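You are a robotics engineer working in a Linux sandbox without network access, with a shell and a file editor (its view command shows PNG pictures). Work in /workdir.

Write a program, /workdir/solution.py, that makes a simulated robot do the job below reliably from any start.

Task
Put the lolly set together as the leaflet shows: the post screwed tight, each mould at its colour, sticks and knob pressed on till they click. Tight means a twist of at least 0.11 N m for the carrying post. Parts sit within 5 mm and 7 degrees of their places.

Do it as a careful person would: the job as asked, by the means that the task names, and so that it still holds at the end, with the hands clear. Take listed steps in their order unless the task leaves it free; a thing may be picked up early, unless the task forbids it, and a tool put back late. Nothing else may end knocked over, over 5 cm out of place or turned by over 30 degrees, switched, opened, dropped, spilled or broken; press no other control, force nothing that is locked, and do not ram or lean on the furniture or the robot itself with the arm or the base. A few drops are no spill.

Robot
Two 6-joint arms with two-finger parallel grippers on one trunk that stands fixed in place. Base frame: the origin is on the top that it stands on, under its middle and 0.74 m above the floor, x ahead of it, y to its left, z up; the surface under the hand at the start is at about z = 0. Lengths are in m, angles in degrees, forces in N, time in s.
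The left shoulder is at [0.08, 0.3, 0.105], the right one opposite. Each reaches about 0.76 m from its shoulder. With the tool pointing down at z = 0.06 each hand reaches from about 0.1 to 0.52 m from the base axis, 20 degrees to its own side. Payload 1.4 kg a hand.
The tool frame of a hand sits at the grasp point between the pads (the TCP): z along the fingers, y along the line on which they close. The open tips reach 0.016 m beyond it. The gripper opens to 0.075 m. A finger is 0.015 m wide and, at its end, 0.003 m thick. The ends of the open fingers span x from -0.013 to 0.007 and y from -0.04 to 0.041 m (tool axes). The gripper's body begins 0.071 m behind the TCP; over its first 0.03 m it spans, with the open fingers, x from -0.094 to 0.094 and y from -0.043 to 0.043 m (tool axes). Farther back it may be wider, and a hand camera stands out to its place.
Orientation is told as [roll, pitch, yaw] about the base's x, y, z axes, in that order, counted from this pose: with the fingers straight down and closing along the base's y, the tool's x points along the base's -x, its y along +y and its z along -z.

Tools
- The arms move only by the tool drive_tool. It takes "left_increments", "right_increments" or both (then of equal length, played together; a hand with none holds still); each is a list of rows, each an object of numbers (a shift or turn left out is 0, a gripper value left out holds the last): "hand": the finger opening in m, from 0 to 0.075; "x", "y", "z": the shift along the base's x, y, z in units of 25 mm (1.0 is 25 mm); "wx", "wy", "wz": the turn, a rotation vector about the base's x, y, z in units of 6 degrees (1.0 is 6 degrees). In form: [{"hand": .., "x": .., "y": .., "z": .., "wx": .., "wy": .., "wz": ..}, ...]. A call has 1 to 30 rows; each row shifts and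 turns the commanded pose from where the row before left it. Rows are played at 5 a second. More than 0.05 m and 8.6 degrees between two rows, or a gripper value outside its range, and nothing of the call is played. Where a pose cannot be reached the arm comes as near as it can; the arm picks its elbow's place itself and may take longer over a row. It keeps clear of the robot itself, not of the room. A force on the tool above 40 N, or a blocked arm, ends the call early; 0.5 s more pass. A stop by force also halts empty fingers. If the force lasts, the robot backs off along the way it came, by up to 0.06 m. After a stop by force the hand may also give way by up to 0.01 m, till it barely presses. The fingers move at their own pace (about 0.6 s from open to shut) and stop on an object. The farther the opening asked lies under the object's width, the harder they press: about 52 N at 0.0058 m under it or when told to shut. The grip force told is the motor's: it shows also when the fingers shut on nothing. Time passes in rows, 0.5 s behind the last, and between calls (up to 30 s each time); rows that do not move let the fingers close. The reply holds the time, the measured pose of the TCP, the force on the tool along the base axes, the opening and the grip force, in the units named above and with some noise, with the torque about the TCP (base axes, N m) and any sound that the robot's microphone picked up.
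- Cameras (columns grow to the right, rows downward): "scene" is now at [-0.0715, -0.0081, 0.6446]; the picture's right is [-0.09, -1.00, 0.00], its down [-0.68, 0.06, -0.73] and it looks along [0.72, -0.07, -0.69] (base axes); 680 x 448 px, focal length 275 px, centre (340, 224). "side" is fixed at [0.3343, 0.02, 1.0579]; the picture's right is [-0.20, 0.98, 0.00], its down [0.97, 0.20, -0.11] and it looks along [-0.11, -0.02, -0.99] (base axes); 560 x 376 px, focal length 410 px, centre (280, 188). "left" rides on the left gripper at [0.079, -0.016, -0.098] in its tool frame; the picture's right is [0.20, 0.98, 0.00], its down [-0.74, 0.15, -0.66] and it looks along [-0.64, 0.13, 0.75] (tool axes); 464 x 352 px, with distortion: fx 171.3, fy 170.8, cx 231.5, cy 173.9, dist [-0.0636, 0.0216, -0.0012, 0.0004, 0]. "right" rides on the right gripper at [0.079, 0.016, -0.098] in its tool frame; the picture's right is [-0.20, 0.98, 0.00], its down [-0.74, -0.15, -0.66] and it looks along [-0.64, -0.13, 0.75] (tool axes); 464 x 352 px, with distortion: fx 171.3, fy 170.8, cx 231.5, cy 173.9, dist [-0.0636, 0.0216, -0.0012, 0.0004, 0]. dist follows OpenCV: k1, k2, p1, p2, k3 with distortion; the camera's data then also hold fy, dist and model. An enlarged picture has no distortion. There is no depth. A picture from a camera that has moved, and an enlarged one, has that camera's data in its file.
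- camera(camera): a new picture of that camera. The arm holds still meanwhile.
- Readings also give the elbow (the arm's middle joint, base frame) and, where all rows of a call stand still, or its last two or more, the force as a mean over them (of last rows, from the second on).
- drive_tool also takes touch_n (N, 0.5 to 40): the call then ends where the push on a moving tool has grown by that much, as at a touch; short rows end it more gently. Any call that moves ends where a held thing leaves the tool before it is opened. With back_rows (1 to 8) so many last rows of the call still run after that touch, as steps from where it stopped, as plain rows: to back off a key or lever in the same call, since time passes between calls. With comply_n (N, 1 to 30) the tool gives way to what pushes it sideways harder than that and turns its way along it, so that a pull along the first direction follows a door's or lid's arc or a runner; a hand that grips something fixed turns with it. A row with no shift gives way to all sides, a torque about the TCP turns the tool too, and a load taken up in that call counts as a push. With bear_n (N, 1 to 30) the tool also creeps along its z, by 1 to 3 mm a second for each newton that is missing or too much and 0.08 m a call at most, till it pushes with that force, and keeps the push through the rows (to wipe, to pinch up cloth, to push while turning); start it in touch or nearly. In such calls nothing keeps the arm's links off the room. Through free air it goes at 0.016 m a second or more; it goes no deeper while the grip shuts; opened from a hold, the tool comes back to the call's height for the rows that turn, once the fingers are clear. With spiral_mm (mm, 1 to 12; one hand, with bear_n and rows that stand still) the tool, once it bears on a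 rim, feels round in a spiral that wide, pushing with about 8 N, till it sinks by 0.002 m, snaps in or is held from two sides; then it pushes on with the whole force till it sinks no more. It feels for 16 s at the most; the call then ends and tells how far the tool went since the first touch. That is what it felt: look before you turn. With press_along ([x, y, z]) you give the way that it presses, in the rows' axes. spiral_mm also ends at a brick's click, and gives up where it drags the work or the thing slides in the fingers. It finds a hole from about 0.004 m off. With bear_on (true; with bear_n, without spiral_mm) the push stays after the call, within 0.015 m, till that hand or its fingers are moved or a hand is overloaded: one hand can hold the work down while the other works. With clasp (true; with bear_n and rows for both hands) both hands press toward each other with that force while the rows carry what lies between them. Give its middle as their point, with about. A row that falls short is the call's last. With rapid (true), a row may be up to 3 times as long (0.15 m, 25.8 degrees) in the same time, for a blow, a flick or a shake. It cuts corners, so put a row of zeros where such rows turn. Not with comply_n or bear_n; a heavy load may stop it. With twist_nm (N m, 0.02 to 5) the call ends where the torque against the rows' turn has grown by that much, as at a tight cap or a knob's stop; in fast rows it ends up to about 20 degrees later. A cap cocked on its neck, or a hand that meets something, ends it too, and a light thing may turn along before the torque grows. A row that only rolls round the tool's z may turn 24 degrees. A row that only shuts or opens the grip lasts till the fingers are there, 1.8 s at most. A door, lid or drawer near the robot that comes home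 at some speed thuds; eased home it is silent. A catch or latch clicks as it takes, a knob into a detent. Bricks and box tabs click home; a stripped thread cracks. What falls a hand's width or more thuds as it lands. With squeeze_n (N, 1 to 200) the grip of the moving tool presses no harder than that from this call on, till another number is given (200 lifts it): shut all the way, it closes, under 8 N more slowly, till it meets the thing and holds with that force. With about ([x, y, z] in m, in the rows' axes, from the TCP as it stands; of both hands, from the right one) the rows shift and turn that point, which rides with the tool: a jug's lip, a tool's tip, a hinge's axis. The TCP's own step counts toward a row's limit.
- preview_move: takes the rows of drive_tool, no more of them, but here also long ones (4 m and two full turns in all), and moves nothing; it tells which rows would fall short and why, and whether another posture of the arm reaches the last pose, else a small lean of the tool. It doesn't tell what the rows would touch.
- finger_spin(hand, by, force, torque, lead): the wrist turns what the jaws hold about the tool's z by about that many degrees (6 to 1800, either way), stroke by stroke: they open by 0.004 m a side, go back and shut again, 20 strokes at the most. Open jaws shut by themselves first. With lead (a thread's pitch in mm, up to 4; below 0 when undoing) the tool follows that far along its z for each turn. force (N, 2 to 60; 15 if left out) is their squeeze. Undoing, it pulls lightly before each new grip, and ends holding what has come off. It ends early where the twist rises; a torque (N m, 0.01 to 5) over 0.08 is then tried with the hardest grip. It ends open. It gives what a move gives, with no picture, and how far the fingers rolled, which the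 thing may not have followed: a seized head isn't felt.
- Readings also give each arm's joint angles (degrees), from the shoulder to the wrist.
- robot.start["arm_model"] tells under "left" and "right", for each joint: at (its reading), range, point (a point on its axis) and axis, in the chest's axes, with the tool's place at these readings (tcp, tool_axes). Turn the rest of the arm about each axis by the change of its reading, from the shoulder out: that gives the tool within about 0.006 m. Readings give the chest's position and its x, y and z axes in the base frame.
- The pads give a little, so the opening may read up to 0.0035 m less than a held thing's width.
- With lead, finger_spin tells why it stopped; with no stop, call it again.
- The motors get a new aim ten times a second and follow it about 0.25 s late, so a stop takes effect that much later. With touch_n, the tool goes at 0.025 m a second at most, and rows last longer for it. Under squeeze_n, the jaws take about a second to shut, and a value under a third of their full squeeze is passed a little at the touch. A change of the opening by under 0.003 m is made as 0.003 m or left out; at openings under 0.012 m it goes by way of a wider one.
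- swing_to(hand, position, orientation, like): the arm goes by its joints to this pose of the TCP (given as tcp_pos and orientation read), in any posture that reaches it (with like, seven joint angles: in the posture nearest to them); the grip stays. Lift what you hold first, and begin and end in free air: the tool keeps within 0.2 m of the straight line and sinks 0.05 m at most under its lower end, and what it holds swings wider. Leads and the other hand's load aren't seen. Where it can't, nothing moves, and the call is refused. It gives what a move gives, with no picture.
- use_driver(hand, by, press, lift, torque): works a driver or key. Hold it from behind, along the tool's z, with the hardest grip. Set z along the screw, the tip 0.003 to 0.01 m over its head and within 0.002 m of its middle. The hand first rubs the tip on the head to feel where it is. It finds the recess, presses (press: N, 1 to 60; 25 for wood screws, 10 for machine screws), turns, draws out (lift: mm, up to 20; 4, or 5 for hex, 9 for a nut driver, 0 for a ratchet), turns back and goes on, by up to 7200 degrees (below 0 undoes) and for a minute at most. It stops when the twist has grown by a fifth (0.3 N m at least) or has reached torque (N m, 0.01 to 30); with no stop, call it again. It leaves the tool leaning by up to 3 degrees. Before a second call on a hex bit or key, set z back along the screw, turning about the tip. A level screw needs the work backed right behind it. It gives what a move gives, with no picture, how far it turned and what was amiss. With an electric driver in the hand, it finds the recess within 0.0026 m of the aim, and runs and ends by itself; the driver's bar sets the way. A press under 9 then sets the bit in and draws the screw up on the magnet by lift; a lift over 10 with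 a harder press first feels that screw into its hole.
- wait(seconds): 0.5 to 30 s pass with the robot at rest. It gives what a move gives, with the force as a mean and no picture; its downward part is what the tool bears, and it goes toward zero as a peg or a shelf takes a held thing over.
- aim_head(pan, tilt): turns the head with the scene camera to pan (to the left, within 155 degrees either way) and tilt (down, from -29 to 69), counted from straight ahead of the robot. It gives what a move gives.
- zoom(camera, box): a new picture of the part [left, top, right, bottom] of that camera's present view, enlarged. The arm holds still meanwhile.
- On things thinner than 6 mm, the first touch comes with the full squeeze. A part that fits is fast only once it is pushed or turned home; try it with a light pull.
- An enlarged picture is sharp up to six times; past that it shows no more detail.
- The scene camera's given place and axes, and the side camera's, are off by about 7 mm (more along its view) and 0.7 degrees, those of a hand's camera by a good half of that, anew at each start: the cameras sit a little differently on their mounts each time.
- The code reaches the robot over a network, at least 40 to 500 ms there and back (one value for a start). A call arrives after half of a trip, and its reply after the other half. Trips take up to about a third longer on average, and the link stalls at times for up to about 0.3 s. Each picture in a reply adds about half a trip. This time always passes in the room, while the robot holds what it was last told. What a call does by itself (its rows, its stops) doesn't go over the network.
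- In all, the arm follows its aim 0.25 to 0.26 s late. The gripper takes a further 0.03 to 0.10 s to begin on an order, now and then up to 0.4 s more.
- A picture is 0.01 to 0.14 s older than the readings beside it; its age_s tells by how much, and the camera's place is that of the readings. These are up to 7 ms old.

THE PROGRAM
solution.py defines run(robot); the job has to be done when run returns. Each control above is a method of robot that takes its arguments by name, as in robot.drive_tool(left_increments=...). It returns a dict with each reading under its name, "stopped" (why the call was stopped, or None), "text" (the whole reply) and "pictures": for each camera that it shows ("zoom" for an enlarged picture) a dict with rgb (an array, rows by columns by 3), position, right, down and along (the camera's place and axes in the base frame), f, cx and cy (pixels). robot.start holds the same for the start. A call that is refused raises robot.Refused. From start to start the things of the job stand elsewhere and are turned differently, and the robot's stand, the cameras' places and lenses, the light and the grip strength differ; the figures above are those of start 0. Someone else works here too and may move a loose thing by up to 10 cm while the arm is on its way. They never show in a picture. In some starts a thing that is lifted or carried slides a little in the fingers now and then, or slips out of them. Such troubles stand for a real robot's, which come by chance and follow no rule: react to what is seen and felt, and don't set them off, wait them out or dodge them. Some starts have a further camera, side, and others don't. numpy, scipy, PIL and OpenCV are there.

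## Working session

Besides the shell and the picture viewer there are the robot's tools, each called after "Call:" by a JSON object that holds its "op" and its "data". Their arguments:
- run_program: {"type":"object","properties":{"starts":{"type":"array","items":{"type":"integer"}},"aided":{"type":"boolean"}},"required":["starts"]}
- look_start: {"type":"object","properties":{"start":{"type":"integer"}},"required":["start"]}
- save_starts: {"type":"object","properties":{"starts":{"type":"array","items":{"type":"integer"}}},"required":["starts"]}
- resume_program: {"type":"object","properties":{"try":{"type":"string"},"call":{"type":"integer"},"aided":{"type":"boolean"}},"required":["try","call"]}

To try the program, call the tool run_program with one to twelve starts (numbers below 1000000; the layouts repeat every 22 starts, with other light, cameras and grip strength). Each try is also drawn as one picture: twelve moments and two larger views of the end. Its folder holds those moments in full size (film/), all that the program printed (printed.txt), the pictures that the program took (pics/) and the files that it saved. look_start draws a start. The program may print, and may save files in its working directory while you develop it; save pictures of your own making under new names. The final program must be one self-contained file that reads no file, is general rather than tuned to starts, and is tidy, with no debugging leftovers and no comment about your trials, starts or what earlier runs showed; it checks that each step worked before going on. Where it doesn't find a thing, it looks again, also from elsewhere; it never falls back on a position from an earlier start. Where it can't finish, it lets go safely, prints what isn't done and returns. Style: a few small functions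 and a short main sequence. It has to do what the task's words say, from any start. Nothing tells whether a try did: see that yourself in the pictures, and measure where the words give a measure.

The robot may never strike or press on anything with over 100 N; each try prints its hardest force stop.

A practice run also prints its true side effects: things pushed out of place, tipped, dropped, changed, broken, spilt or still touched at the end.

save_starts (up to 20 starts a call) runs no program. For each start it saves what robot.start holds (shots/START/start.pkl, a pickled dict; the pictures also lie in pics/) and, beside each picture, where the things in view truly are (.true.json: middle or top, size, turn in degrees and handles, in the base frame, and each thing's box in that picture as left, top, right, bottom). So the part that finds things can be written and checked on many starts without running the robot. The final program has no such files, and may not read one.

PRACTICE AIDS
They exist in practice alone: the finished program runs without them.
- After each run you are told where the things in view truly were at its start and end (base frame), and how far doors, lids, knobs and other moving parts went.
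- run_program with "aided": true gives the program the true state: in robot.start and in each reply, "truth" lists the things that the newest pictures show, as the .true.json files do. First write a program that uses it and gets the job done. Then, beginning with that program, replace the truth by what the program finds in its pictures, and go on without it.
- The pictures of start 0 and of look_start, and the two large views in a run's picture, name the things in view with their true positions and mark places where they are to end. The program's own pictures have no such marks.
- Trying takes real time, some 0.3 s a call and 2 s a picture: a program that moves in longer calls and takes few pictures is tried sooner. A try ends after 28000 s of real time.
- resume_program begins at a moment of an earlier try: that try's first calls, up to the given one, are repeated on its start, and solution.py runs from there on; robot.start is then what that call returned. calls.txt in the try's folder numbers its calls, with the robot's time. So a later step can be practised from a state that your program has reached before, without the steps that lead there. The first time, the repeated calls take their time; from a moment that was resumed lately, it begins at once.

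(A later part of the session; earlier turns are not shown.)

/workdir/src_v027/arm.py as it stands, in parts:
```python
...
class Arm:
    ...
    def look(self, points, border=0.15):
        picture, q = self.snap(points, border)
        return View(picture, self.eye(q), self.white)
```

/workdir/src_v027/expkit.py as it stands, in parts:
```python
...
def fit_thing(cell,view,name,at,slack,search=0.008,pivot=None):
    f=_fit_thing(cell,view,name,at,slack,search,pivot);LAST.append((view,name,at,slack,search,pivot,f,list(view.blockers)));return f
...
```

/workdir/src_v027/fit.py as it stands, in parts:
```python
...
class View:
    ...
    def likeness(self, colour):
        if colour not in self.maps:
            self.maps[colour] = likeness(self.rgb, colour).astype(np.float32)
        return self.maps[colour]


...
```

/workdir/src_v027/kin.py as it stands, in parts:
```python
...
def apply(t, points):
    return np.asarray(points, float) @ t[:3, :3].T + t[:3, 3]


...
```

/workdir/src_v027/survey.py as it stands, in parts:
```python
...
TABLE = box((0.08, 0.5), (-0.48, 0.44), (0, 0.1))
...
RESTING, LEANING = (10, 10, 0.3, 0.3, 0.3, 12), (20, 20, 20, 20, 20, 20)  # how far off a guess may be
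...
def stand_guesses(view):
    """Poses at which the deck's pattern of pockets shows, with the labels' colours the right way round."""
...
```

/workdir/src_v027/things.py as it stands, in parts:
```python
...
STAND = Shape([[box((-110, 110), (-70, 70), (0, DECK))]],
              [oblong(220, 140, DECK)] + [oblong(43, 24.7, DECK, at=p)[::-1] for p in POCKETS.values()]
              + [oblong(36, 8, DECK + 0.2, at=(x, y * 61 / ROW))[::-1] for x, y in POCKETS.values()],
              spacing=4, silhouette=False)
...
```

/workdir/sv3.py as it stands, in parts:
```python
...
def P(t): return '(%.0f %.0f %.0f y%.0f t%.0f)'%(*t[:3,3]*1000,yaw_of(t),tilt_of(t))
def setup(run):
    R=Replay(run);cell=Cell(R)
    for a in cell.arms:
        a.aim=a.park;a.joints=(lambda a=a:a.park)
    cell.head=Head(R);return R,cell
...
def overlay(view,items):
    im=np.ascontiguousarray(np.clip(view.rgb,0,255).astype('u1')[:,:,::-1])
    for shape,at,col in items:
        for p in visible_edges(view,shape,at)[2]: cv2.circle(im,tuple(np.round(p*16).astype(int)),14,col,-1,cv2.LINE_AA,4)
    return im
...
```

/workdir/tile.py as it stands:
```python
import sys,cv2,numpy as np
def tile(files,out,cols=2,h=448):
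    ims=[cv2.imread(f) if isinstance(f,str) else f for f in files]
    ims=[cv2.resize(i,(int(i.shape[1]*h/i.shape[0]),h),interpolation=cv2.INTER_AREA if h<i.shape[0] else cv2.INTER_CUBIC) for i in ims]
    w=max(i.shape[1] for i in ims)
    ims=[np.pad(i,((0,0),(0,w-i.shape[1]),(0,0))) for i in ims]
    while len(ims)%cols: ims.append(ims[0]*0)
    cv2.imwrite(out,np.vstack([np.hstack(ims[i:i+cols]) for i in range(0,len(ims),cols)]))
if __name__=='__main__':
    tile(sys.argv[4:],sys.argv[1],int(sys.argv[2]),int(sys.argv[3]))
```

```bash
cd /workdir && cat src/fit.py && sed -n 28,75p src/room.py && cat lg.sh replay.py sv3.py
```

```text
# ---------------------------------------------------------------- shapes and how they are fitted to pictures


def box(x, y, z):
    return np.array([(a, b, c) for a in x for b in y for c in z], float)


def ring(radius, z, sides=24):
    a = 2 * np.pi * np.arange(sides) / sides
    return np.c_[radius * np.cos(a), radius * np.sin(a), np.full(sides, z)]


def oblong(length, width, z, corner=0.0, at=(0, 0)):
    """Outline, counter-clockwise, of a level rectangle with rounded corners."""
    points = []
    for k, (sx, sy) in enumerate([(1, 1), (-1, 1), (-1, -1), (1, -1)]):
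        for a in np.linspace(0, np.pi / 2, 5 if corner else 1) + k * np.pi / 2:
            points.append((at[0] + sx * (length / 2 - corner) + corner * np.cos(a),
                           at[1] + sy * (width / 2 - corner) + corner * np.sin(a), z))
    return np.array(points)


def along(a, b, spacing):
    n = max(1, int(round(np.linalg.norm(b - a) / spacing)))
    return a + (b - a) * ((np.arange(n) + 0.5) / n)[:, None]


def dotted(triangle, spacing):
    n = int(np.linalg.norm(triangle - np.roll(triangle, 1, 0), axis=1).max() / spacing) + 1
    i, j = np.triu_indices(n + 1)
    return np.c_[i, j - i, n - j] / n @ triangle


def thinned(points, spacing):
    return points[np.unique(np.round(points / spacing), axis=0, return_index=True)[1]]


class Shape:
    """A thing as convex pieces (mm), with the outlines of its bright top faces (holes run clockwise)."""

    def __init__(self, pieces, faces=(), spacing=3.0, silhouette=True):
        self.pieces = [np.vstack(p) / 1000 for p in pieces]
        self.planes, edges, skin = [], [], []
        for corners in self.pieces:
            hull = ConvexHull(corners)
            skin += [dotted(corners[triangle], spacing / 1500) for triangle in hull.simplices]
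            self.planes.append(np.unique(hull.equations.round(7), axis=0))
            for i, neighbours in enumerate(hull.neighbors):
                for k, j in enumerate(neighbours):
                    n, m = hull.equations[i, :3], hull.equations[j, :3]
                    if j > i and n @ m < 0.99999:
                        a, b = corners[np.delete(hull.simplices[i], k)]
                        edges += [(p, unit(b - a), n, m, n + m) for p in along(a, b, spacing / 1000)]
        self.skin = thinned(np.vstack(skin), max(spacing, 3) / 1000)
        edges = edges if silhouette else []
        self.drawn = np.zeros(len(edges), bool)
        for outline in faces:
            for a, b in zip(outline / 1000, np.roll(outline, -1, 0) / 1000):
                t = unit(b - a)
                edges += [(p, t, UP, -UP, np.cross(t, UP)) for p in along(a, b, spacing / 1000)]
        self.drawn = np.r_[self.drawn, np.ones(len(edges) - len(self.drawn), bool)]
        if edges:
            self.points, self.tangents, self.first, self.second, self.outward = map(np.array, zip(*edges))
        self.corners, self.tree = np.vstack(self.pieces), cKDTree(self.skin)
        self.low, self.high = self.corners.min(0), self.corners.max(0)
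        self.centre = (self.low + self.high) / 2
        self.radius = np.linalg.norm(self.corners - self.centre, axis=1).max()

    def gap(self, points, most):
        """How near points in the shape's own frame come to its skin, up to the most that matters."""
        near = points[((points > self.low - most) & (points < self.high + most)).all(1)]
        return min(most, self.tree.query(near, distance_upper_bound=most)[0].min()) if len(near) else most

    def distance(self, points):
        """How far points in the shape's own frame lie outside it, at the least."""
        return np.min([(points @ p[:, :3].T + p[:, 3]).max(1) for p in self.planes], axis=0)

    def hides(self, eye, points, grow):
        """Which points the shape, grown by so much, hides from the eye (all in its own frame)."""
        hidden = np.zeros(len(points), bool)
        for p in self.planes:
            start = p[:, :3] @ eye + p[:, 3] - grow
            rate = (points - eye) @ p[:, :3].T
            t = -start / np.where(np.abs(rate) < 1e-12, 1e-12, rate)
            enter = np.where(rate < 0, t, 0).max(1)
            hidden |= enter < np.where(rate >= 0, t, 1).min(1)
        return hidden


class View:
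    """A picture without distortion, and the camera's frame in the base's."""

    def __init__(self, picture, frame, white=1.0):
        self.rgb = cv2.GaussianBlur((picture["rgb"] / white).astype(np.float32), (0, 0), 0.8)
        self.f, self.middle = picture["f"], np.array([picture["cx"], picture["cy"]]) - 0.5
        self.size = np.array(self.rgb.shape[1::-1])
        self.frame = frame
        self.blockers = []
        self.maps = {}

    def project(self, points):
        p = apply(inv(self.frame), points)
        return p[..., :2] / np.maximum(p[..., 2:], 1e-3) * self.f + self.middle

    def rays(self, pixels):
        p = (np.asarray(pixels, float) - self.middle) / self.f
        return np.concatenate([p, np.ones_like(p[..., :1])], -1) @ self.frame[:3, :3].T

    def on_level(self, pixels, z):
        rays, eye = self.rays(pixels), self.frame[:3, 3]
        return eye + rays * (z - eye[2]) / np.minimum(rays[..., 2:], -1e-3)

    def likeness(self, colour):
        if colour not in self.maps:
            self.maps[colour] = likeness(self.rgb, colour).astype(np.float32)
        return self.maps[colour]


def sample(image, pixels):
    p = pixels.astype(np.float32)
    return cv2.remap(image, p[..., 0], p[..., 1], cv2.INTER_LINEAR, borderMode=cv2.BORDER_REPLICATE)


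def visible_edges(view, shape, at):
    """Points of the shape's outline that the view shows: index, place, pixel and outward direction."""
    eye = apply(inv(at), view.frame[:3, 3])
    to_eye = eye - shape.points
    front, back = (shape.first * to_eye).sum(1) > 0, (shape.second * to_eye).sum(1) > 0
    index = np.flatnonzero(np.where(shape.drawn, front, front != back))
    local = shape.points[index]
    points = apply(at, local)
    pixels = view.project(points)
    keep = ((pixels > 3) & (pixels < view.size - 4)).all(1)
    beside = local + unit(shape.outward[index]) * 2e-4
    behind = eye + (beside - eye) * np.where(shape.drawn[index], 0.995, 3.0)[:, None]
    keep &= ~shape.hides(eye, behind, 0.0)
    for other, place, grow in view.blockers:
        to_other = inv(place)
        keep &= ~other.hides(apply(to_other, view.frame[:3, 3]), apply(to_other, points), grow)
    index, points, pixels = index[keep], points[keep], pixels[keep]
    tangent = view.project(points + shape.tangents[index] @ at[:3, :3].T * 1e-3) - pixels
    outward = view.project(points + shape.outward[index] @ at[:3, :3].T * 1e-3) - pixels
    normals = unit(tangent[:, ::-1] * (1, -1))
    return index, points, pixels, normals * np.where((normals * outward).sum(1) < 0, -1, 1)[:, None]


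def best_offset(view, colour, pixels, normals, reach):
    """The shift of the whole outline, in pixels, that lays it best on the edges of that colour."""
    stride = max(2.0, reach / 16)
    soft = cv2.GaussianBlur(view.likeness(colour) if colour else view.rgb, (0, 0), stride * 0.8)
    grid = np.arange(-reach, reach + 1e-6, stride)
    offsets = np.stack(np.meshgrid(grid, grid), -1).reshape(-1, 1, 2)
    few = slice(None, None, max(1, len(pixels) // 200))
    p, n = pixels[few] + offsets, normals[few] * stride * 1.5
    fall = sample(soft, p - n) - sample(soft, p + n)
    score = np.clip(fall if colour else np.linalg.norm(fall, axis=2) / 100, -0.1, 0.4).mean(1)
    return offsets[np.argmax(score * (1 - 0.15 * (offsets[:, 0] ** 2).sum(1) / reach ** 2)), 0]


def nearest_edges(view, colour, pixels, normals, drawn, reach):
    """For each point of an outline, how far out the picture's edge lies, and how clear it is (0 to 1)."""
    s = np.arange(-int(reach) - 4, int(reach) + 5, dtype=float)
    line = pixels[:, None] + normals[:, None] * s[:, None]
    rgb = sample(view.rgb, line)
    slope = np.linalg.norm(rgb[:, 2:] - rgb[:, :-2], axis=2)
    a, b, c = slope[:, 2:-4], slope[:, 3:-3], slope[:, 4:-2]
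    clear = np.clip(b / 14, 0, 1) * (b >= a) * (b > c)
    if colour:
        like, inner, outer = sample(view.likeness(colour), line), rgb[:, 1:-7].sum(2), rgb[:, 7:-1].sum(2)
        darker = np.clip(6 * (inner - outer) / (inner + 30), 0, 1) * (like[:, 2:-6] > 0.3)
        clear *= np.maximum(darker * drawn[:, None], np.clip(2 * (like[:, 1:-7] - like[:, 7:-1]), 0, 1))
    else:
        clear *= b > 7
    s = s[4:-4]
    best = np.argmax(clear * np.sqrt(b) / (1 + (s / reach) ** 2), axis=1)
    a, b, c, clear = (v[np.arange(len(best)), best] for v in (a, b, c, clear))
    return s[best] + np.clip(0.5 * (c - a) / np.maximum(2 * b - a - c, 1e-3), -0.5, 0.5), clear


class Fit:
    """Where a thing is, how many points of its outline are in view, and how many of them were found."""

    def __init__(self, at, shown, count):
        self.at, self.shown, self.count, self.share = at, shown, count, count / max(shown, 1)
        self.bonus = 0.0  # for a thing in a place that is made for it

    def hidden(self):
        return self.shown < 25

    def merit(self):
        return self.count / (self.shown + 25) + self.bonus

    def sure(self):
        return self.share > 0.78 - 2 * self.bonus


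def first_good(fits):
    """The first of the fits that is clearly good, or else the best one."""
    best = None
    for found in fits:
        best = found if best is None or found.merit() > best.merit() + 0.07 else best
        if best.share > 0.75:
            break
    return best


def fit(views, shape, colour, guess, slack, pivot=None, search=0.0, reach=0.004):
    """Move the shape from its guessed pose till its outline lies on the edges that the views show.

    Without a colour any edge counts. slack is how far the guess may be off (mm and degrees), along and about the
    axes of the frame pivot."""
    pivot = guess @ pose(shape.centre) if pivot is None else pivot
    held, moved = inv(pivot) @ guess, np.zeros(6)
    prior = np.diag(1 / np.r_[np.array(slack[:3]) / 1000, np.radians(slack[3:])] ** 2)
    rounds = ([None] if search else []) + list(np.geomspace(reach, 0.0007, 9))
    for wide in rounds:
        frame = pivot @ pose(moved[:3], rot(moved[3:]))
        matrix, vector, shown, count = prior.copy(), -prior @ moved, 0, 0
        for view in views:
            index, points, pixels, normals = visible_edges(view, shape, frame @ held)
            if len(index) < 4:
                continue
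            scale = view.f / np.median(apply(inv(view.frame), points)[:, 2])
            if wide is None:
                miss = normals @ best_offset(view, colour, pixels, normals, search * scale)
                weight = np.full(len(miss), 0.02)
            else:
                span = max(2.5, wide * scale)
                miss, clear = nearest_edges(view, colour, pixels, normals, shape.drawn[index], span)
                weight = 0.25 * clear / (1 + (3 * miss / span) ** 2) ** 2 / max(1.0, span / 3)
                shown, count = shown + len(miss), count + np.sum((clear > 0.2) & (np.abs(miss) < span * 0.6))
            axes = pivot[:3, :3].T
            moves = [np.tile(a, (len(points), 1)) for a in axes] + [np.cross(a, points - frame[:3, 3]) for a in axes]
            slopes = ((view.project(points + 1e-5 * np.array(moves)) - pixels) * normals).sum(2) / 1e-5
            matrix += (slopes * weight) @ slopes.T
            vector += (slopes * weight) @ miss
        moved += np.linalg.solve(matrix, vector)
    return Fit(pivot @ pose(moved[:3], rot(moved[3:])) @ held, shown, count)

def bones(arm, q=None):
    """Points along the middle of upper arm, forearm and wrist."""
    shoulder, elbow, wrist, centre, _ = (f[:3, 3] for f in arm.frames(q))
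    k = np.linspace(0, 1, 12)[:, None]
    return np.vstack([shoulder + (elbow - shoulder) * k, elbow + (wrist - elbow) * k, centre])


def arm_bodies(arm, q):
    """An arm in a posture, as shapes with their places."""
    tool = arm.tool(q)
    return ([(shape, tool @ at) for shape, at in hand_parts(arm.side, arm.width())]
            + [(LINK, pose(point)) for point in bones(arm, q)[::2]] + [(FOOT, arm.foot)])


def elbow_room(q, points):
    """How far points on the tool keep from where the robot would stop them short of its own foot and upper arm."""
    shoulder, _, _, _, tool = link_frames(np.eye(4), q)
    points = apply(tool, points)
    column = np.c_[np.hypot(*points[:, :2].T) - 0.055, points[:, 2] - 0.145]
    plate = np.abs(points) - (0.036, 0.1, 0.006)
    limb = np.abs(apply(inv(shoulder), points) - UP * UPPER_ARM / 2) - UP * UPPER_ARM / 2
    return min(np.linalg.norm(np.maximum(outside, 0), axis=1).min() - least
               for outside, least in ((column, 0.01), (plate, 0.025), (limb, 0.04)))


class Room:
    """All that one arm has to keep clear of while the other is parked."""

    def __init__(self, arm, things, without=()):
        self.arm = arm
        bodies = [(FOOT, arm.foot), (POLE, np.eye(4)), (LEAFLET, np.eye(4))] + arm_bodies(arm.other, arm.other.park)
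        bodies += [(SHAPES[name], at) for name, at in things.items() if name not in without]
        self.bodies = [(shape, inv(at)) for shape, at in bodies]
        boxes = [apply(at, shape.corners) for shape, at in bodies]
        self.lows, self.highs = np.array([b.min(0) for b in boxes]), np.array([b.max(0) for b in boxes])

    def gap(self, points, most, first=0):
        """How near the points come to the table or any body from the first on, up to the most that matters."""
        low, high = points.min(0), points.max(0)
        most = min(most, low[2] + 0.002)
        for k in np.flatnonzero(((self.lows < high + most) & (self.highs > low - most)).all(1)):
            if k >= first and most > 0:
                most = self.bodies[k][0].gap(apply(self.bodies[k][1], points), most)
        return most

    def clearance(self, q, carried, most):
        """The same for the arm in a posture, with points that ride on its tool."""
#!/bin/bash
# lg.sh run_start nth-trouble before after
f=runs/$1/log.txt; n=$(grep -n "TROUBLE" $f | sed -n "${2}p" | cut -d: -f1); sed -n "$((n-$3)),$((n+$4))p" $f | sed 's/  */ /g; s/\[ /[/g' | cut -c1-${5:-190}
"""Offline survey on the scene zooms that a run recorded at its start."""
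from dev import *
import numpy as np,cv2,time,sys,json,glob,os,pickle,re
from lay import truth,load
def recorded(run):
    fs=sorted(glob.glob(f'runs/{run}/pics/*_*.json'),key=lambda f:int(os.path.basename(f).split('_')[0]));lens=None;Z=[]
    for f in fs:
        if f.endswith('true.json'): continue
        n=int(os.path.basename(f).split('_')[0]);j=json.load(open(f))
        if n==0: continue
        j['rgb']=cv2.imread(f[:-5]+'.png')[:,:,::-1]
        if f.endswith('_scene.json'): lens=j;continue
        if lens is None or np.abs(np.array(j['position'])-lens['position']).max()>1e-3: break
        Z.append(j)
    return lens,Z
class Replay:
    Refused=KeyError
    def __init__(s,run):
        s.lens,s.Z=recorded(run);s.st=int(run.split('start')[1]);s.start=load(s.st%22);s.n=0
        s.Z.sort(key=lambda z:z['f'])
    def aim_head(s,**k): pass
    def camera(s,camera): return {'pictures':{'scene':s.lens}}
    def zoom(s,camera,box):
        s.n+=1;L=s.lens;k=680/(box[2]-box[0]);f=L['f']*k;cx=(L['cx']-box[0])*k;cy=(L['cy']-box[1])*k
        out=None
        for z in [L]+s.Z:
            if out is not None and z['f']>f*1.6 and f<1.5*L['f']: continue
            a=f/z['f'];M=np.array([[a,0,cx-.5-a*(z['cx']-.5)],[0,a,cy-.5-a*(z['cy']-.5)]])
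            src=z['rgb'].astype('f4')
            if a<.8: src=cv2.GaussianBlur(src,(0,0),.35/a)
            im=cv2.warpAffine(src,M,(680,448),flags=cv2.INTER_CUBIC,borderMode=cv2.BORDER_REPLICATE)
            m=cv2.warpAffine(np.ones(src.shape[:2],'f4'),M,(680,448))>.999
            if out is None: out=im;continue
            if m.sum()<200: continue
            if m.mean()>.93: out=np.where(m[...,None],im,out*im[m].mean()/out[m].mean());continue
            m=cv2.GaussianBlur(cv2.erode(m.astype('f4'),np.ones((9,9))),(0,0),2)[...,None]
            im*=(out*m).sum()/max((im*m).sum(),1);out=out*(1-m)+im*m
        return {'pictures':{'zoom':dict(L,rgb=np.clip(out,0,255).astype('u1'),f=f,cx=cx,cy=cy)}}
def run_truth(run):
    return None
RUNS=sorted(os.path.basename(r) for r in glob.glob('runs/02[05]_start*'))
from replay import *
g=lib('kin','fit','things','arm','room','grips','cell','survey','calibrate','plan','skills','main');globals().update(g)
src=open('src/devkit.py').read();exec(src[src.index('def true_name'):src.index('def note_truth')])
def P(t): return '(%.0f %.0f %.0f y%.0f t%.0f)'%(*t[:3,3]*1000,yaw_of(t),tilt_of(t))
def setup(run):
    R=Replay(run);cell=Cell(R)
    for a in cell.arms:
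        a.aim=a.park;a.joints=(lambda a=a:a.park)
    cell.head=Head(R);return R,cell
def truth_of(st):
    T={}
    for k in (st%22,st%22+22):
        try: T.update({true_name(n):true_pose(t) for n,t in truth(k).items() if true_name(n) in SHAPES})
        except FileNotFoundError: pass
    return T
def overlay(view,items):
    im=np.ascontiguousarray(np.clip(view.rgb,0,255).astype('u1')[:,:,::-1])
    for shape,at,col in items:
        for p in visible_edges(view,shape,at)[2]: cv2.circle(im,tuple(np.round(p*16).astype(int)),14,col,-1,cv2.LINE_AA,4)
    return im
def check(run):
    R,cell=setup(run);t=time.time();survey(cell);T=truth_of(R.st);c=lambda n,at:apply(at,SHAPES[n].centre)
    off={n:(c(n,cell.things[n])-c(n,T[n]))*1000 for n in T if n in cell.things};med=np.median(list(off.values()),0)
    bad=['%s %s %s'%(n,(off[n]-med).round().astype(int),P(cell.things[n])) for n in off if np.abs(off[n]-med).max()>(6.5 if n!='low rack' else 8) or abs(abs(tilt_of(cell.things[n])-90)-abs(tilt_of(T[n])-90))>25]
    print(run,'%.0fs'%(time.time()-t),R.n,'off',med.round(),'MISSING',[n for n in RACKS+ORDER if n not in cell.things],'BAD',bad,'DOUBT',{n:f and round(f.share,2) for n,f in cell.doubts.items()},flush=True)
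    w=cell.head.look(TABLE,0);w.blockers=[]
    cv2.imwrite(f'/tmp/sv_{run}.jpg',overlay(w,[(SHAPES[n],at,(0,0,255)) for n,at in cell.things.items() if n!='counter']))
    pickle.dump((cell.things,cell.head.fix),open(f'/tmp/sv_{run}.pkl','wb'))
if __name__=='__main__':
    for r in (sys.argv[1:] or RUNS): check(r)
```

View /workdir/runs/027_start51/d001_lost_stand.jpg

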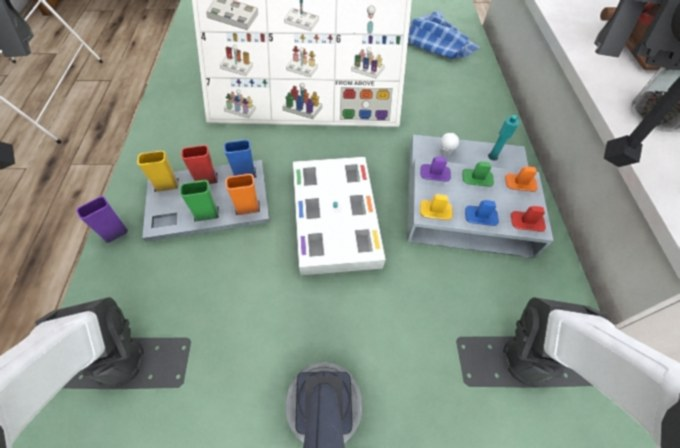

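```bash
cd /workdir && ls runs/027_start51/pics | head -20; for s in 47 49 57 58 28 37 39 41 42 43; do echo $s $(tail -1 runs/027_start$s/log.txt) $(stat -c %y runs/027_start$s/log.txt | cut -c12-19) $(stat -c %y runs/027_start$s/d001* | cut -c12-19); done; cat src/calibrate.py
```

```text
000_left.json
000_left.png
000_right.json
000_right.png
000_scene.json
000_scene.png
000_side.json
000_side.png
010_scene.json
010_scene.png
011_zoom.json
011_zoom.png
012_zoom.json
012_zoom.png
013_zoom.json
013_zoom.png
014_zoom.json
014_zoom.png
015_zoom.json
015_zoom.png
47 1674.9 #737 END real 2019s 04:26:03 03:52:40
49 2947.4 #1256 END real 3442s 04:49:46 03:52:40
57 2667.4 #1003 END real 3049s 04:43:55 03:53:23
58 2372.7 #1039 END real 2915s 04:41:18 03:53:03
28 2590.0 #948 END real 3057s 04:43:39 03:53:02
37 2839.9 #1038 END real 3257s 04:47:01 03:53:03
39 2208.6 #939 END real 2626s 04:36:52 03:53:23
41 2089.2 #930 END real 2565s 04:35:26 03:52:59
42 2141.3 #910 END real 2609s 04:35:53 03:52:41
43 2168.6 #941 END real 2660s 04:37:26 03:53:22

# ---------------------------------------------------------------- measuring the arms' errors on the stand


def aimed(eye, target, roll, above):
    """A camera frame at the eye that shows the target so many degrees above its middle."""
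    ahead = unit(target - eye)
    right = unit(np.cross(ahead, UP))
    return pose(eye, np.c_[right, np.cross(ahead, right), ahead]) @ turn("z", roll) @ turn("x", -above)


def viewpoints(arm, room, centre, count):
    """Postures, as unlike as may be, from which the hand's camera sees a spot on the table."""
    random, found = np.random.default_rng(1), []
    home = np.degrees(np.arctan2(*(arm.base[:3, 3] - centre)[1::-1]))
    hand = hand_points(arm.side, 0.075)
    for _ in range(6000):
        around, above, far, roll, aside = random.uniform((-90, 20, 0.2, 120, -30), (90, 75, 0.38, 240, 30))
        eye = centre + apply(turn("z", home + around) @ turn("y", -above), (far, 0, 0))
        q = arm.solve(aimed(eye, centre, roll, 22) @ turn("y", aside) @ inv(arm.mount), 8)
        if q is not None and arm.tool(q)[2, 3] > 0.18 and room.clearance(q, hand, 0.06) >= 0.06:
            found.append(q)
            if len(found) == 6 * count:
                break
    if not found:
        return []
    chosen = [min(found, key=lambda q: np.abs(q[4:]).sum())]
    while len(chosen) < count:
        chosen.append(max(found, key=lambda q: np.linalg.norm((chosen - q) * (1.5, 1.5, 1.5, 1, 1, 0.6), axis=1).min()))
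    tour = [chosen.pop(0)]
    while chosen:
        tour.append(chosen.pop(int(np.argmin(np.abs(chosen - tour[-1]).max(1)))))
    return tour


def sight_stand(view, stand, wide):
    """The stand's fit in a view whose camera may be well off."""
    best = None
    for nod, roll in [(0, 0)] + [(n, r) for n in (-5, 0, 5, 10, -10) for r in (0, -5, 5)] * wide:
        askew = view.frame @ shift(y=0.1, z=-0.1) @ turn("x", nod) @ turn("z", roll) @ shift(y=-0.1, z=0.1) @ inv(view.frame)
        found = fit([view], STAND, "white", askew @ stand, (40, 40, 40, 6, 6, 6), search=0.04 if wide else 0.015, reach=0.012)
        if best is None or found.count > best.count:
            best = found
        if best.share > 0.85:
            break
    return best


def adjust(arm, sights, stand):
    """Set the arm's errors so that all its sights of the stand agree with where that is."""
    top = shift(z=DECK / 1000)

    def misses(errors):
        arm.set_errors(errors)
        rows = [(errors - ERRORS) / ERROR_SPREAD]
        for q, seen in sights:
            miss = step_between(stand @ top, arm.eye(q) @ seen @ top)
            miss = np.r_[miss[:3] * 1000, np.degrees(miss[3:]) * 5] / 0.6
            rows.append(miss / (1 + miss @ miss / 30) ** 0.25)
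        return np.concatenate(rows)

    arm.set_errors(least_squares(misses, arm.errors).x)


def calibrate(cell, arm):
    """Measure an arm's errors from views of the stand, which has to stay where it is meanwhile."""
    sights, stand = [], cell.things["stand"]
    room, hand = cell.room(arm), hand_points(arm.side, 0.075)
    arm.set_errors(ERRORS)
    for posture in viewpoints(arm, room, apply(stand, STAND.centre), 12):
        room.travel(posture, hand, 0.05)
        arm.settle(arm.tool(posture), 0.01)
        picture, q = arm.snap(apply(stand, STAND.corners), 0.1 if len(sights) > 1 else 0.6)
        if not sights:
            arm.white = white_of(picture["rgb"])
        view = View(picture, arm.eye(q), arm.white)
        found = sight_stand(view, stand, len(sights) < 2)
        if found.share > 0.6 and found.count > 150:
            sights.append((q, inv(view.frame) @ found.at))
            adjust(arm, sights, stand)
    room.travel(arm.park, hand, 0.05)
    if len(sights) < 7 or not still_there(cell, cell.head.look(apply(stand, STAND.corners)), "stand"):
        arm.set_errors(ERRORS)
        raise Trouble("the %s hand's camera did not find the stand where it was" % arm.side)
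    arm.calibrated = True
```

```bash
cd /workdir && cat > t1.py <<'E'
from sv3 import *
R,cell=setup('027_start51')
wide=cell.head.look(TABLE,0)
print(cell.head.white)
gs=stand_guesses(wide)
for g_ in gs:
    f=fit_thing(cell,wide,'stand',g_,RESTING,0.02);print(P(g_),P(f.at),f.share,f.count,f.shown)
close=cell.head.look(apply(f.at,STAND.corners),0.1)
f2=fit_thing(cell,close,'stand',f.at,RESTING,0.005);print(P(f2.at),f2.share,f2.count,f2.shown)
f3=fit_thing(cell,close,'stand',f.at,(20,20,20,1.5,1.5,2),0.005);print(P(f3.at),f3.share,f3.count,f3.shown)
a=overlay(close,[(STAND,f2.at,(0,0,255)),(STAND,f3.at,(255,0,0))]);b=cv2.cvtColor((close.likeness('white')*255).astype('u1'),cv2.COLOR_GRAY2BGR)
cv2.imwrite('/tmp/a.jpg',np.hstack([a[:,130:550],b[:,130:550]]))
E
python t1.py
```

```text
[1.0051552 0.9981861 0.9966588]
(311 -17 0 y-176 t0) (309 -18 0 y-176 t0) 0.6201550387596899 320 516
(310 -17 0 y-172 t0) (309 -18 0 y-173 t0) 0.624031007751938 322 516
(310 -18 0 y180 t0) (309 -19 0 y-177 t0) 0.5445736434108527 281 516
(312 -18 0 y-176 t0) 0.28294573643410853 146 516
(297 -18 19 y-175 t0) 1.0 516 516
```

```bash
cd /workdir && ./lg.sh 027_start47 1 24 16 200; echo; ./lg.sh 027_start47 2 18 40 200
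```

```text
1466.9 #625 route r 3 0.2s [-12. -35. 100. 48. 0. 0.]
1475.4 #628 route l 3 0.1s [-50. 7. 76. 65. 6. 9.]
1485.8 #633 fit hand1 knob pic 83 share 0.96 n 107/111 moved [-0.1 -1.9 0.2 | 0.1 -0.1 -0.3] vs truth [5.2 -1.2 -0.7 | 0.1 0.0 -125.9]
1488.5 #634 slid l z221 [0.6 0.7 -0.1 | 0.1 -0.1 0.1] F[-0.7 0.5 -0.4] M[-0.01 -0.01 0.01] dq[-0.12 0.04 -0.06 0.01 0.04 -0.1 ] w49.6 push 0
1492.0 #635 slid l z186 [1.0 0.8 -1.0 | 0.3 -0.0 0.1] F[-1.2 -0.5 -0.1] M[0. -0.01 0. ] dq[-0.1 -0.14 0. -0.06 0.18 -0.1 ] w49.6 push 0
1492.0 #636 fit hand1 knob pic 84 share 0.99 n 109/110 moved [0.4 0.3 0.2 | -0.1 0.1 0.1] vs truth [5.6 -1.0 -0.6 | 0.0 0.0 -125.8]
1496.8 #638 > CARRY_ALONG left:knob (0.3 -0.3 185.1 y-22.7 t150.2) [(302.3 6.6 0.0 y140.4 t0.0) (292.3 6.6 0.0 y140.4 t0.0) (282.3 16.6 0.0 y140.4 t0.0)]
1500.6 #639 slid l z201 [-2.8 3.6 -6.3 | 1.4 0.9 -0.0] F[-0.4 0.6 -5. ] M[0.01 -0.03 0. ] dq[0.1 -0.93 -1.25 -2.04 0.35 -0.07] w31.6 push -2
1504.1 #640 slid l z201 [-0.4 0.5 -4.1 | 0.9 0.6 -0.2] F[0.7 -1. -3.9] M[0. -0.03 -0.03] dq[0.02 -1.32 -0.5 -1.82 -0.03 -0.21] w31.6 push -2
1507.4 #641 slid l z185 [-1.3 1.2 0.3 | 0.5 0.2 -0.2] F[1.3 0.5 -0.1] M[0.06 0.04 -0.03] dq[0.11 -0.15 0.39 -0.79 0.1 -0.13] w31.6 push 0
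1507.4 #641 < carry_along True 16.0s
1507.4 #641 > LET_GO left:knob
1514.0 #644 slid l z221 [-0.6 0.1 -0.2 | -0.2 0.1 0.0] F[-0.1 0.8 -2. ] M[-0.02 -0.03 0. ] dq[-0.01 0.21 -0.3 0.2 -0.15 0.08] w49.6 push 0
1516.9 #646 fit hand1 knob pic 85 share 0.97 n 107/110 moved [-0.1 0.8 0.8 | -0.9 -0.4 -1.8] vs truth [5.7 -1.2 -0.4 | 0.1 -0.3 -127.3]
1516.9 #647 fit hand1 stand pic 86 share 0.99 n 175/177 moved [-0.6 1.2 -0.0 | -0.0 0.0 -0.1] vs truth [5.7 -1.2 -0.0 | -0.0 0.0 -0.2]
1516.9 #647 > BEST_DETOUR red stick [right tilt99 w10 cost11.7]
1516.9 #647 < best_detour [18.9492 (144.0 -87.0 17.1 y30.0 t108.0) right tilt99 w10 cost11.8] 0.9s
1516.9 #647 > TAKE red stick right tilt99 w10 cost11.8
1522.9 #648 route l 3 0.1s [12. -35. 100. 48. 0. 0.]
1531.1 #651 route r 2 0.1s [-41. -36. 143. 47. -23. -46.]
1542.4 #656 fit hand1 red stick pic 87 share 0.86 n 199/232 moved [0.2 -0.3 0.5 | 1.4 0.3 1.8] vs truth [2.1 -0.7 0.2 | 1.5 0.4 0.9]
1545.0 #657 slid r z79 [-1.4 1.8 -3.0 | 0.3 0.5 -0.1] F[-0.8 -0.1 -1.4] M[0. -0.02 0.03] dq[-0.21 -0.02 -0.49 0.03 -0.19 -0.27] w25.2 push 0
1549.0 #658 slid r z39 [0.4 -0.1 -0.1 | -0.1 -0.0 0.1] F[0.6 -0.3 0.4] M[-0.01 -0.01 0. ] dq[-0.1 -0.1 -0. 0.14 -0.04 -0. ] w25.2 push 0
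1549.0 #659 fit hand1 red stick pic 88 share 0.73 n 130/177 moved [-0.0 0.7 0.2 | -0.5 0.2 -0.4] vs truth [2.1 -0.1 0.4 | 1.0 0.7 0.5]
1553.8 #661 TROUBLE in take the fingers missed the red stick
1553.8 #661 > GET_BEARINGS 
1553.8 #661 > FREE_HAND left:None
1553.8 #661 > FREE_HAND right:None
1561.8 #664 slid r z115 [-2.6 3.6 -5.0 | 0.9 0.5 -0.2] F[-0.5 1.4 -2. ] M[-0.05 -0.06 -0.01] dq[-0.04 0.28 -1.02 -0.06 0.22 -0.43] w39.7 push 0
1561.8 #664 route r 2 0.0s [-12. -35. 100. 48. 0. 0.]
1566.8 #667 fit hand1 stand pic 89 share 1.00 n 399/400 moved [-0.3 0.2 0.0 | 0.0 0.0 -0.1] vs truth [5.3 -0.9 -0.0 | 0.0 0.0 -0.2]
1566.8 #669 fit still=False red stick pic 90 share 0.30 n 55/184 moved [1.0 1.7 -0.1 | -0.0 -0.1 1.4] vs truth [-1.9 7.7 0.3 | -0.2 0.8 -21.1]
1566.8 #669 fit still=True blue mould pic 91 share 0.57 n 93/164 moved [0.4 1.0 0.0 | 0.0 0.0 -0.5] vs truth [8.7 0.1 -0.1 | 0.0 0.1 179.0]
1566.8 #672 fit locate? 4.8s red stick pic 92 share 0.75 n 129/172 moved [-0.1 0.2 -0.0 | 0.0 0.1 0.3] vs truth [2.4 -0.9 -0.3 | -0.9 -0.1 -1.6]
1566.8 #672 > LOOK_AROUND red stick <<run_path>.Fit object at 0x7f8eb1b49be0
1566.8 #672 route r 1 0.0s [-20. -23. 109. 76. -8. 12.]
1577.8 #676 fit locate 1.7s red stick pic 93 share 0.94 n 176/187 moved [-0.1 -0.1 -0.2 | 0.2 0.1 0.2] vs truth [3.0 -0.8 -0.5 | -0.7 -0.1 -1.2]
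1577.8 #676 < look_around (255.5 -412.8 16.9 y10.8 t108.3) 9.8s
1577.8 #676 seated 7 fast 7 errors
1577.8 #676 > FETCH red stick
1577.8 #676 > BEST_STATION [red stick]

1566.8 #669 fit still=False red stick pic 90 share 0.30 n 55/184 moved [1.0 1.7 -0.1 | -0.0 -0.1 1.4] vs truth [-1.9 7.7 0.3 | -0.2 0.8 -21.1]
1566.8 #669 fit still=True blue mould pic 91 share 0.57 n 93/164 moved [0.4 1.0 0.0 | 0.0 0.0 -0.5] vs truth [8.7 0.1 -0.1 | 0.0 0.1 179.0]
1566.8 #672 fit locate? 4.8s red stick pic 92 share 0.75 n 129/172 moved [-0.1 0.2 -0.0 | 0.0 0.1 0.3] vs truth [2.4 -0.9 -0.3 | -0.9 -0.1 -1.6]
1566.8 #672 > LOOK_AROUND red stick <<run_path>.Fit object at 0x7f8eb1b49be0
1566.8 #672 route r 1 0.0s [-20. -23. 109. 76. -8. 12.]
1577.8 #676 fit locate 1.7s red stick pic 93 share 0.94 n 176/187 moved [-0.1 -0.1 -0.2 | 0.2 0.1 0.2] vs truth [3.0 -0.8 -0.5 | -0.7 -0.1 -1.2]
1577.8 #676 < look_around (255.5 -412.8 16.9 y10.8 t108.3) 9.8s
1577.8 #676 seated 7 fast 7 errors
1577.8 #676 > FETCH red stick
1577.8 #676 > BEST_STATION [red stick]
1577.8 #676 > BEST_DETOUR red stick [right tilt120 w10 cost13.6 right tilt120 w10 cost15.2]
1577.8 #676 < best_detour [20.8399 (144.0 -87.0 17.1 y30.0 t108.0) right tilt120 w10 cost13.7] 1.3s
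1577.8 #676 > TAKE red stick right tilt120 w10 cost13.7
1588.4 #677 route r 1 0.0s [-29. -23. 134. 47. -4. -25.]
1594.3 #680 fit hand1 red stick pic 94 share 0.97 n 195/202 moved [-0.7 -0.1 0.7 | 0.5 0.6 0.2] vs truth [2.2 -0.9 0.2 | -0.2 0.6 -1.0]
1597.0 #681 slid r z82 [-0.4 1.5 -0.9 | -0.1 0.2 0.0] F[-0.2 0.2 -0.3] M[0.01 0. 0.03] dq[-0.47 0.15 -0.29 0.06 -0.34 -0.31] w25.8 push 0
1601.0 #682 slid r z42 [0.6 0.4 0.9 | -0.1 -0.1 -0.0] F[1.7 0.7 0.5] M[0. 0.02 -0.02] dq[-0.25 0.14 0.07 -0.03 -0.17 -0.24] w25.8 push 0
1601.0 #683 fit hand1 red stick pic 95 share 0.94 n 171/182 moved [-0.1 -0.2 -0.2 | 0.1 0.0 0.1] vs truth [2.1 -1.2 0.0 | -0.1 0.6 -1.0]
1605.8 #685 TROUBLE in take the fingers missed the red stick
1605.8 #685 > GET_BEARINGS 
1605.8 #685 > FREE_HAND left:None
1605.8 #685 > FREE_HAND right:None
1614.0 #688 slid r z120 [-2.7 3.6 -3.8 | 1.1 0.6 -0.0] F[-0.9 2.1 -1.8] M[-0.08 -0.06 -0.05] dq[0.07 -0. -0.58 -0.43 0.68 -0.25] w39.7 push 0
1614.0 #688 route r 1 0.0s [-12. -35. 100. 48. 0. 0.]
1617.6 #690 fit hand1 stand pic 96 share 1.00 n 399/401 moved [-0.0 -0.0 -0.0 | 0.0 0.0 0.0] vs truth [5.3 -0.9 -0.0 | 0.0 0.0 -0.2]
1617.6 #692 fit still=True tall rack pic 97 share 0.44 n 155/355 moved [1.9 1.1 0.1 | -0.1 0.4 2.4] vs truth [-2.7 -2.1 0.0 | -0.0 0.4 -0.2]
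1617.6 #692 fit still=False red stick pic 98 share 0.21 n 35/168 moved [0.6 -0.9 0.1 | -0.1 -0.1 0.3] vs truth [-2.3 12.9 -0.9 | -13.1 -0.4 14.3]
1617.6 #692 fit still=True blue mould pic 99 share 0.57 n 94/164 moved [0.4 1.0 0.0 | -0.0 0.0 -0.5] vs truth [8.8 0.1 -0.1 | 0.0 0.1 179.0]
1617.6 #692 fit still=False blue stick pic 100 share 0.36 n 43/118 moved [1.4 -1.6 0.2 | 0.1 0.1 -0.2] vs truth [-2.6 -0.2 -0.5 | 0.2 0.1 -1.6]
1617.6 #692 fit still=True green stick pic 101 share 0.48 n 39/81 moved [-1.4 1.1 -0.2 | -0.1 -0.2 0.0] vs truth [-5.3 -1.5 -0.8 | 0.1 -0.1 -1.5]
1617.6 #695 LOCATE failed red stick 35 (255.6 -426.2 16.5 y-3.0 t122.0)
1617.6 #696 fit locate 2.2s blue stick pic 103 share 1.00 n 104/104 moved [0.2 -0.1 -0.0 | 0.1 0.1 -0.2] vs truth [4.1 -0.5 -0.6 | 0.2 0.1 1.2]
1617.6 #699 LOCATE failed red stick 34 (255.6 -426.2 16.5 y-3.0 t122.0)
1617.6 #699 > LOOK_AROUND red stick None
1617.6 #699 route r 1 0.0s [-20. -23. 109. 76. -8. 12.]
1631.9 #705 LOCATE failed red stick 34 (255.6 -426.2 16.5 y-3.0 t122.0)
1631.9 #705 route r 1 0.0s [9. -45. 122. 77. 33. -37.]
1641.7 #711 fit locate? 4.3s red stick pic 106 share 0.57 n 105/184 moved [-8.6 0.1 12.5 | 3.6 -0.9 4.3] vs truth [-16.9 -2.0 20.4 | 3.2 77.0 43.0]
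1641.7 #711 route r 1 0.1s [2. -49. 128. 64. 35. 95.]
1655.6 #716 fit locate 1.8s red stick pic 107 share 0.86 n 83/97 moved [-0.5 -2.5 -1.1 | 7.2 0.8 3.4] vs truth [1.1 1.0 -2.4 | -6.8 2.1 -1.6]
1655.6 #716 < look_around (256.4 -425.7 15.0 y-4.7 t115.0) 34.6s
1655.6 #716 seated 7 fast 7 errors
1655.6 #716 > FETCH red stick
1655.6 #716 > BEST_STATION [red stick]
1655.6 #716 > BEST_DETOUR red stick []
1655.6 #716 TROUBLE in best_detour there is no way to take the red stick anywhere
1655.6 #716 > GET_BEARINGS 
1655.6 #716 > FREE_HAND left:None
1655.6 #716 > FREE_HAND right:None
1669.1 #718 slid r z283 [0.3 -0.1 -2.2 | -0.0 -0.0 -0.0] F[0.3 -0.5 -2. ] M[-0.03 -0.09 0.03] dq[0.08 0.25 -0.67 0.47 0.05 0.08] w39.7 push 0
1669.1 #718 route r 1 0.0s [-12. -35. 100. 48. 0. 0.]
1674.9 #720 fit hand1 stand pic 108 share 1.00 n 400/401 moved [0.0 0.0 0.0 | 0.0 0.0 -0.0] vs truth [5.3 -0.9 0.0 | 0.0 0.0 -0.3]
1674.9 #722 fit still=True tall rack pic 109 share 0.45 n 161/357 moved [3.2 1.3 0.3 | 0.0 0.2 2.4] vs truth [-1.4 -1.9 0.2 | 0.1 0.2 -0.2]
1674.9 #722 fit still=True blue mould pic 110 share 0.57 n 93/164 moved [0.3 1.0 0.0 | 0.0 0.0 -0.5] vs truth [8.7 0.1 -0.1 | 0.0 0.1 179.0]
1674.9 #722 fit still=True green stick pic 111 share 0.51 n 41/81 moved [-1.6 1.1 -0.2 | -0.1 -0.2 0.1] vs truth [-5.6 -1.5 -0.8 | 0.1 -0.1 -1.4]
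1674.9 #722 seated 7 fast 7 errors
1674.9 #722 > FETCH red stick
1674.9 #722 > BEST_STATION [red stick]
1674.9 #722 > BEST_DETOUR red stick []
```

```bash
cd /workdir/runs/027_start47 && python ../../tile.py /tmp/a.jpg 3 340 d087* d088* d092* d094* d095* d107* && grep -n "^ *66[0-3]\|^ *68[4-7]" calls.txt | cut -c1-250; cd ..; for s in 49 57 58; do echo == $s; grep -n "TAKE red stick\|TAKE yellow stick\|< best_detour\|LIFT_OUT\|SET_DOWN" 027_start$s/log.txt | grep -A3 -B1 "TAKE.*stick" | cut -c1-170 | head -24; done
```

```text
660:660 1552.3 s drive_tool
661:661 1553.8 s drive_tool
662:662 1555.1 s drive_tool
663:663 1556.7 s drive_tool
684:684 1604.3 s drive_tool
685:685 1605.8 s drive_tool
686:686 1607.2 s drive_tool
687:687 1608.7 s drive_tool
== 49
== 57
== 58
```

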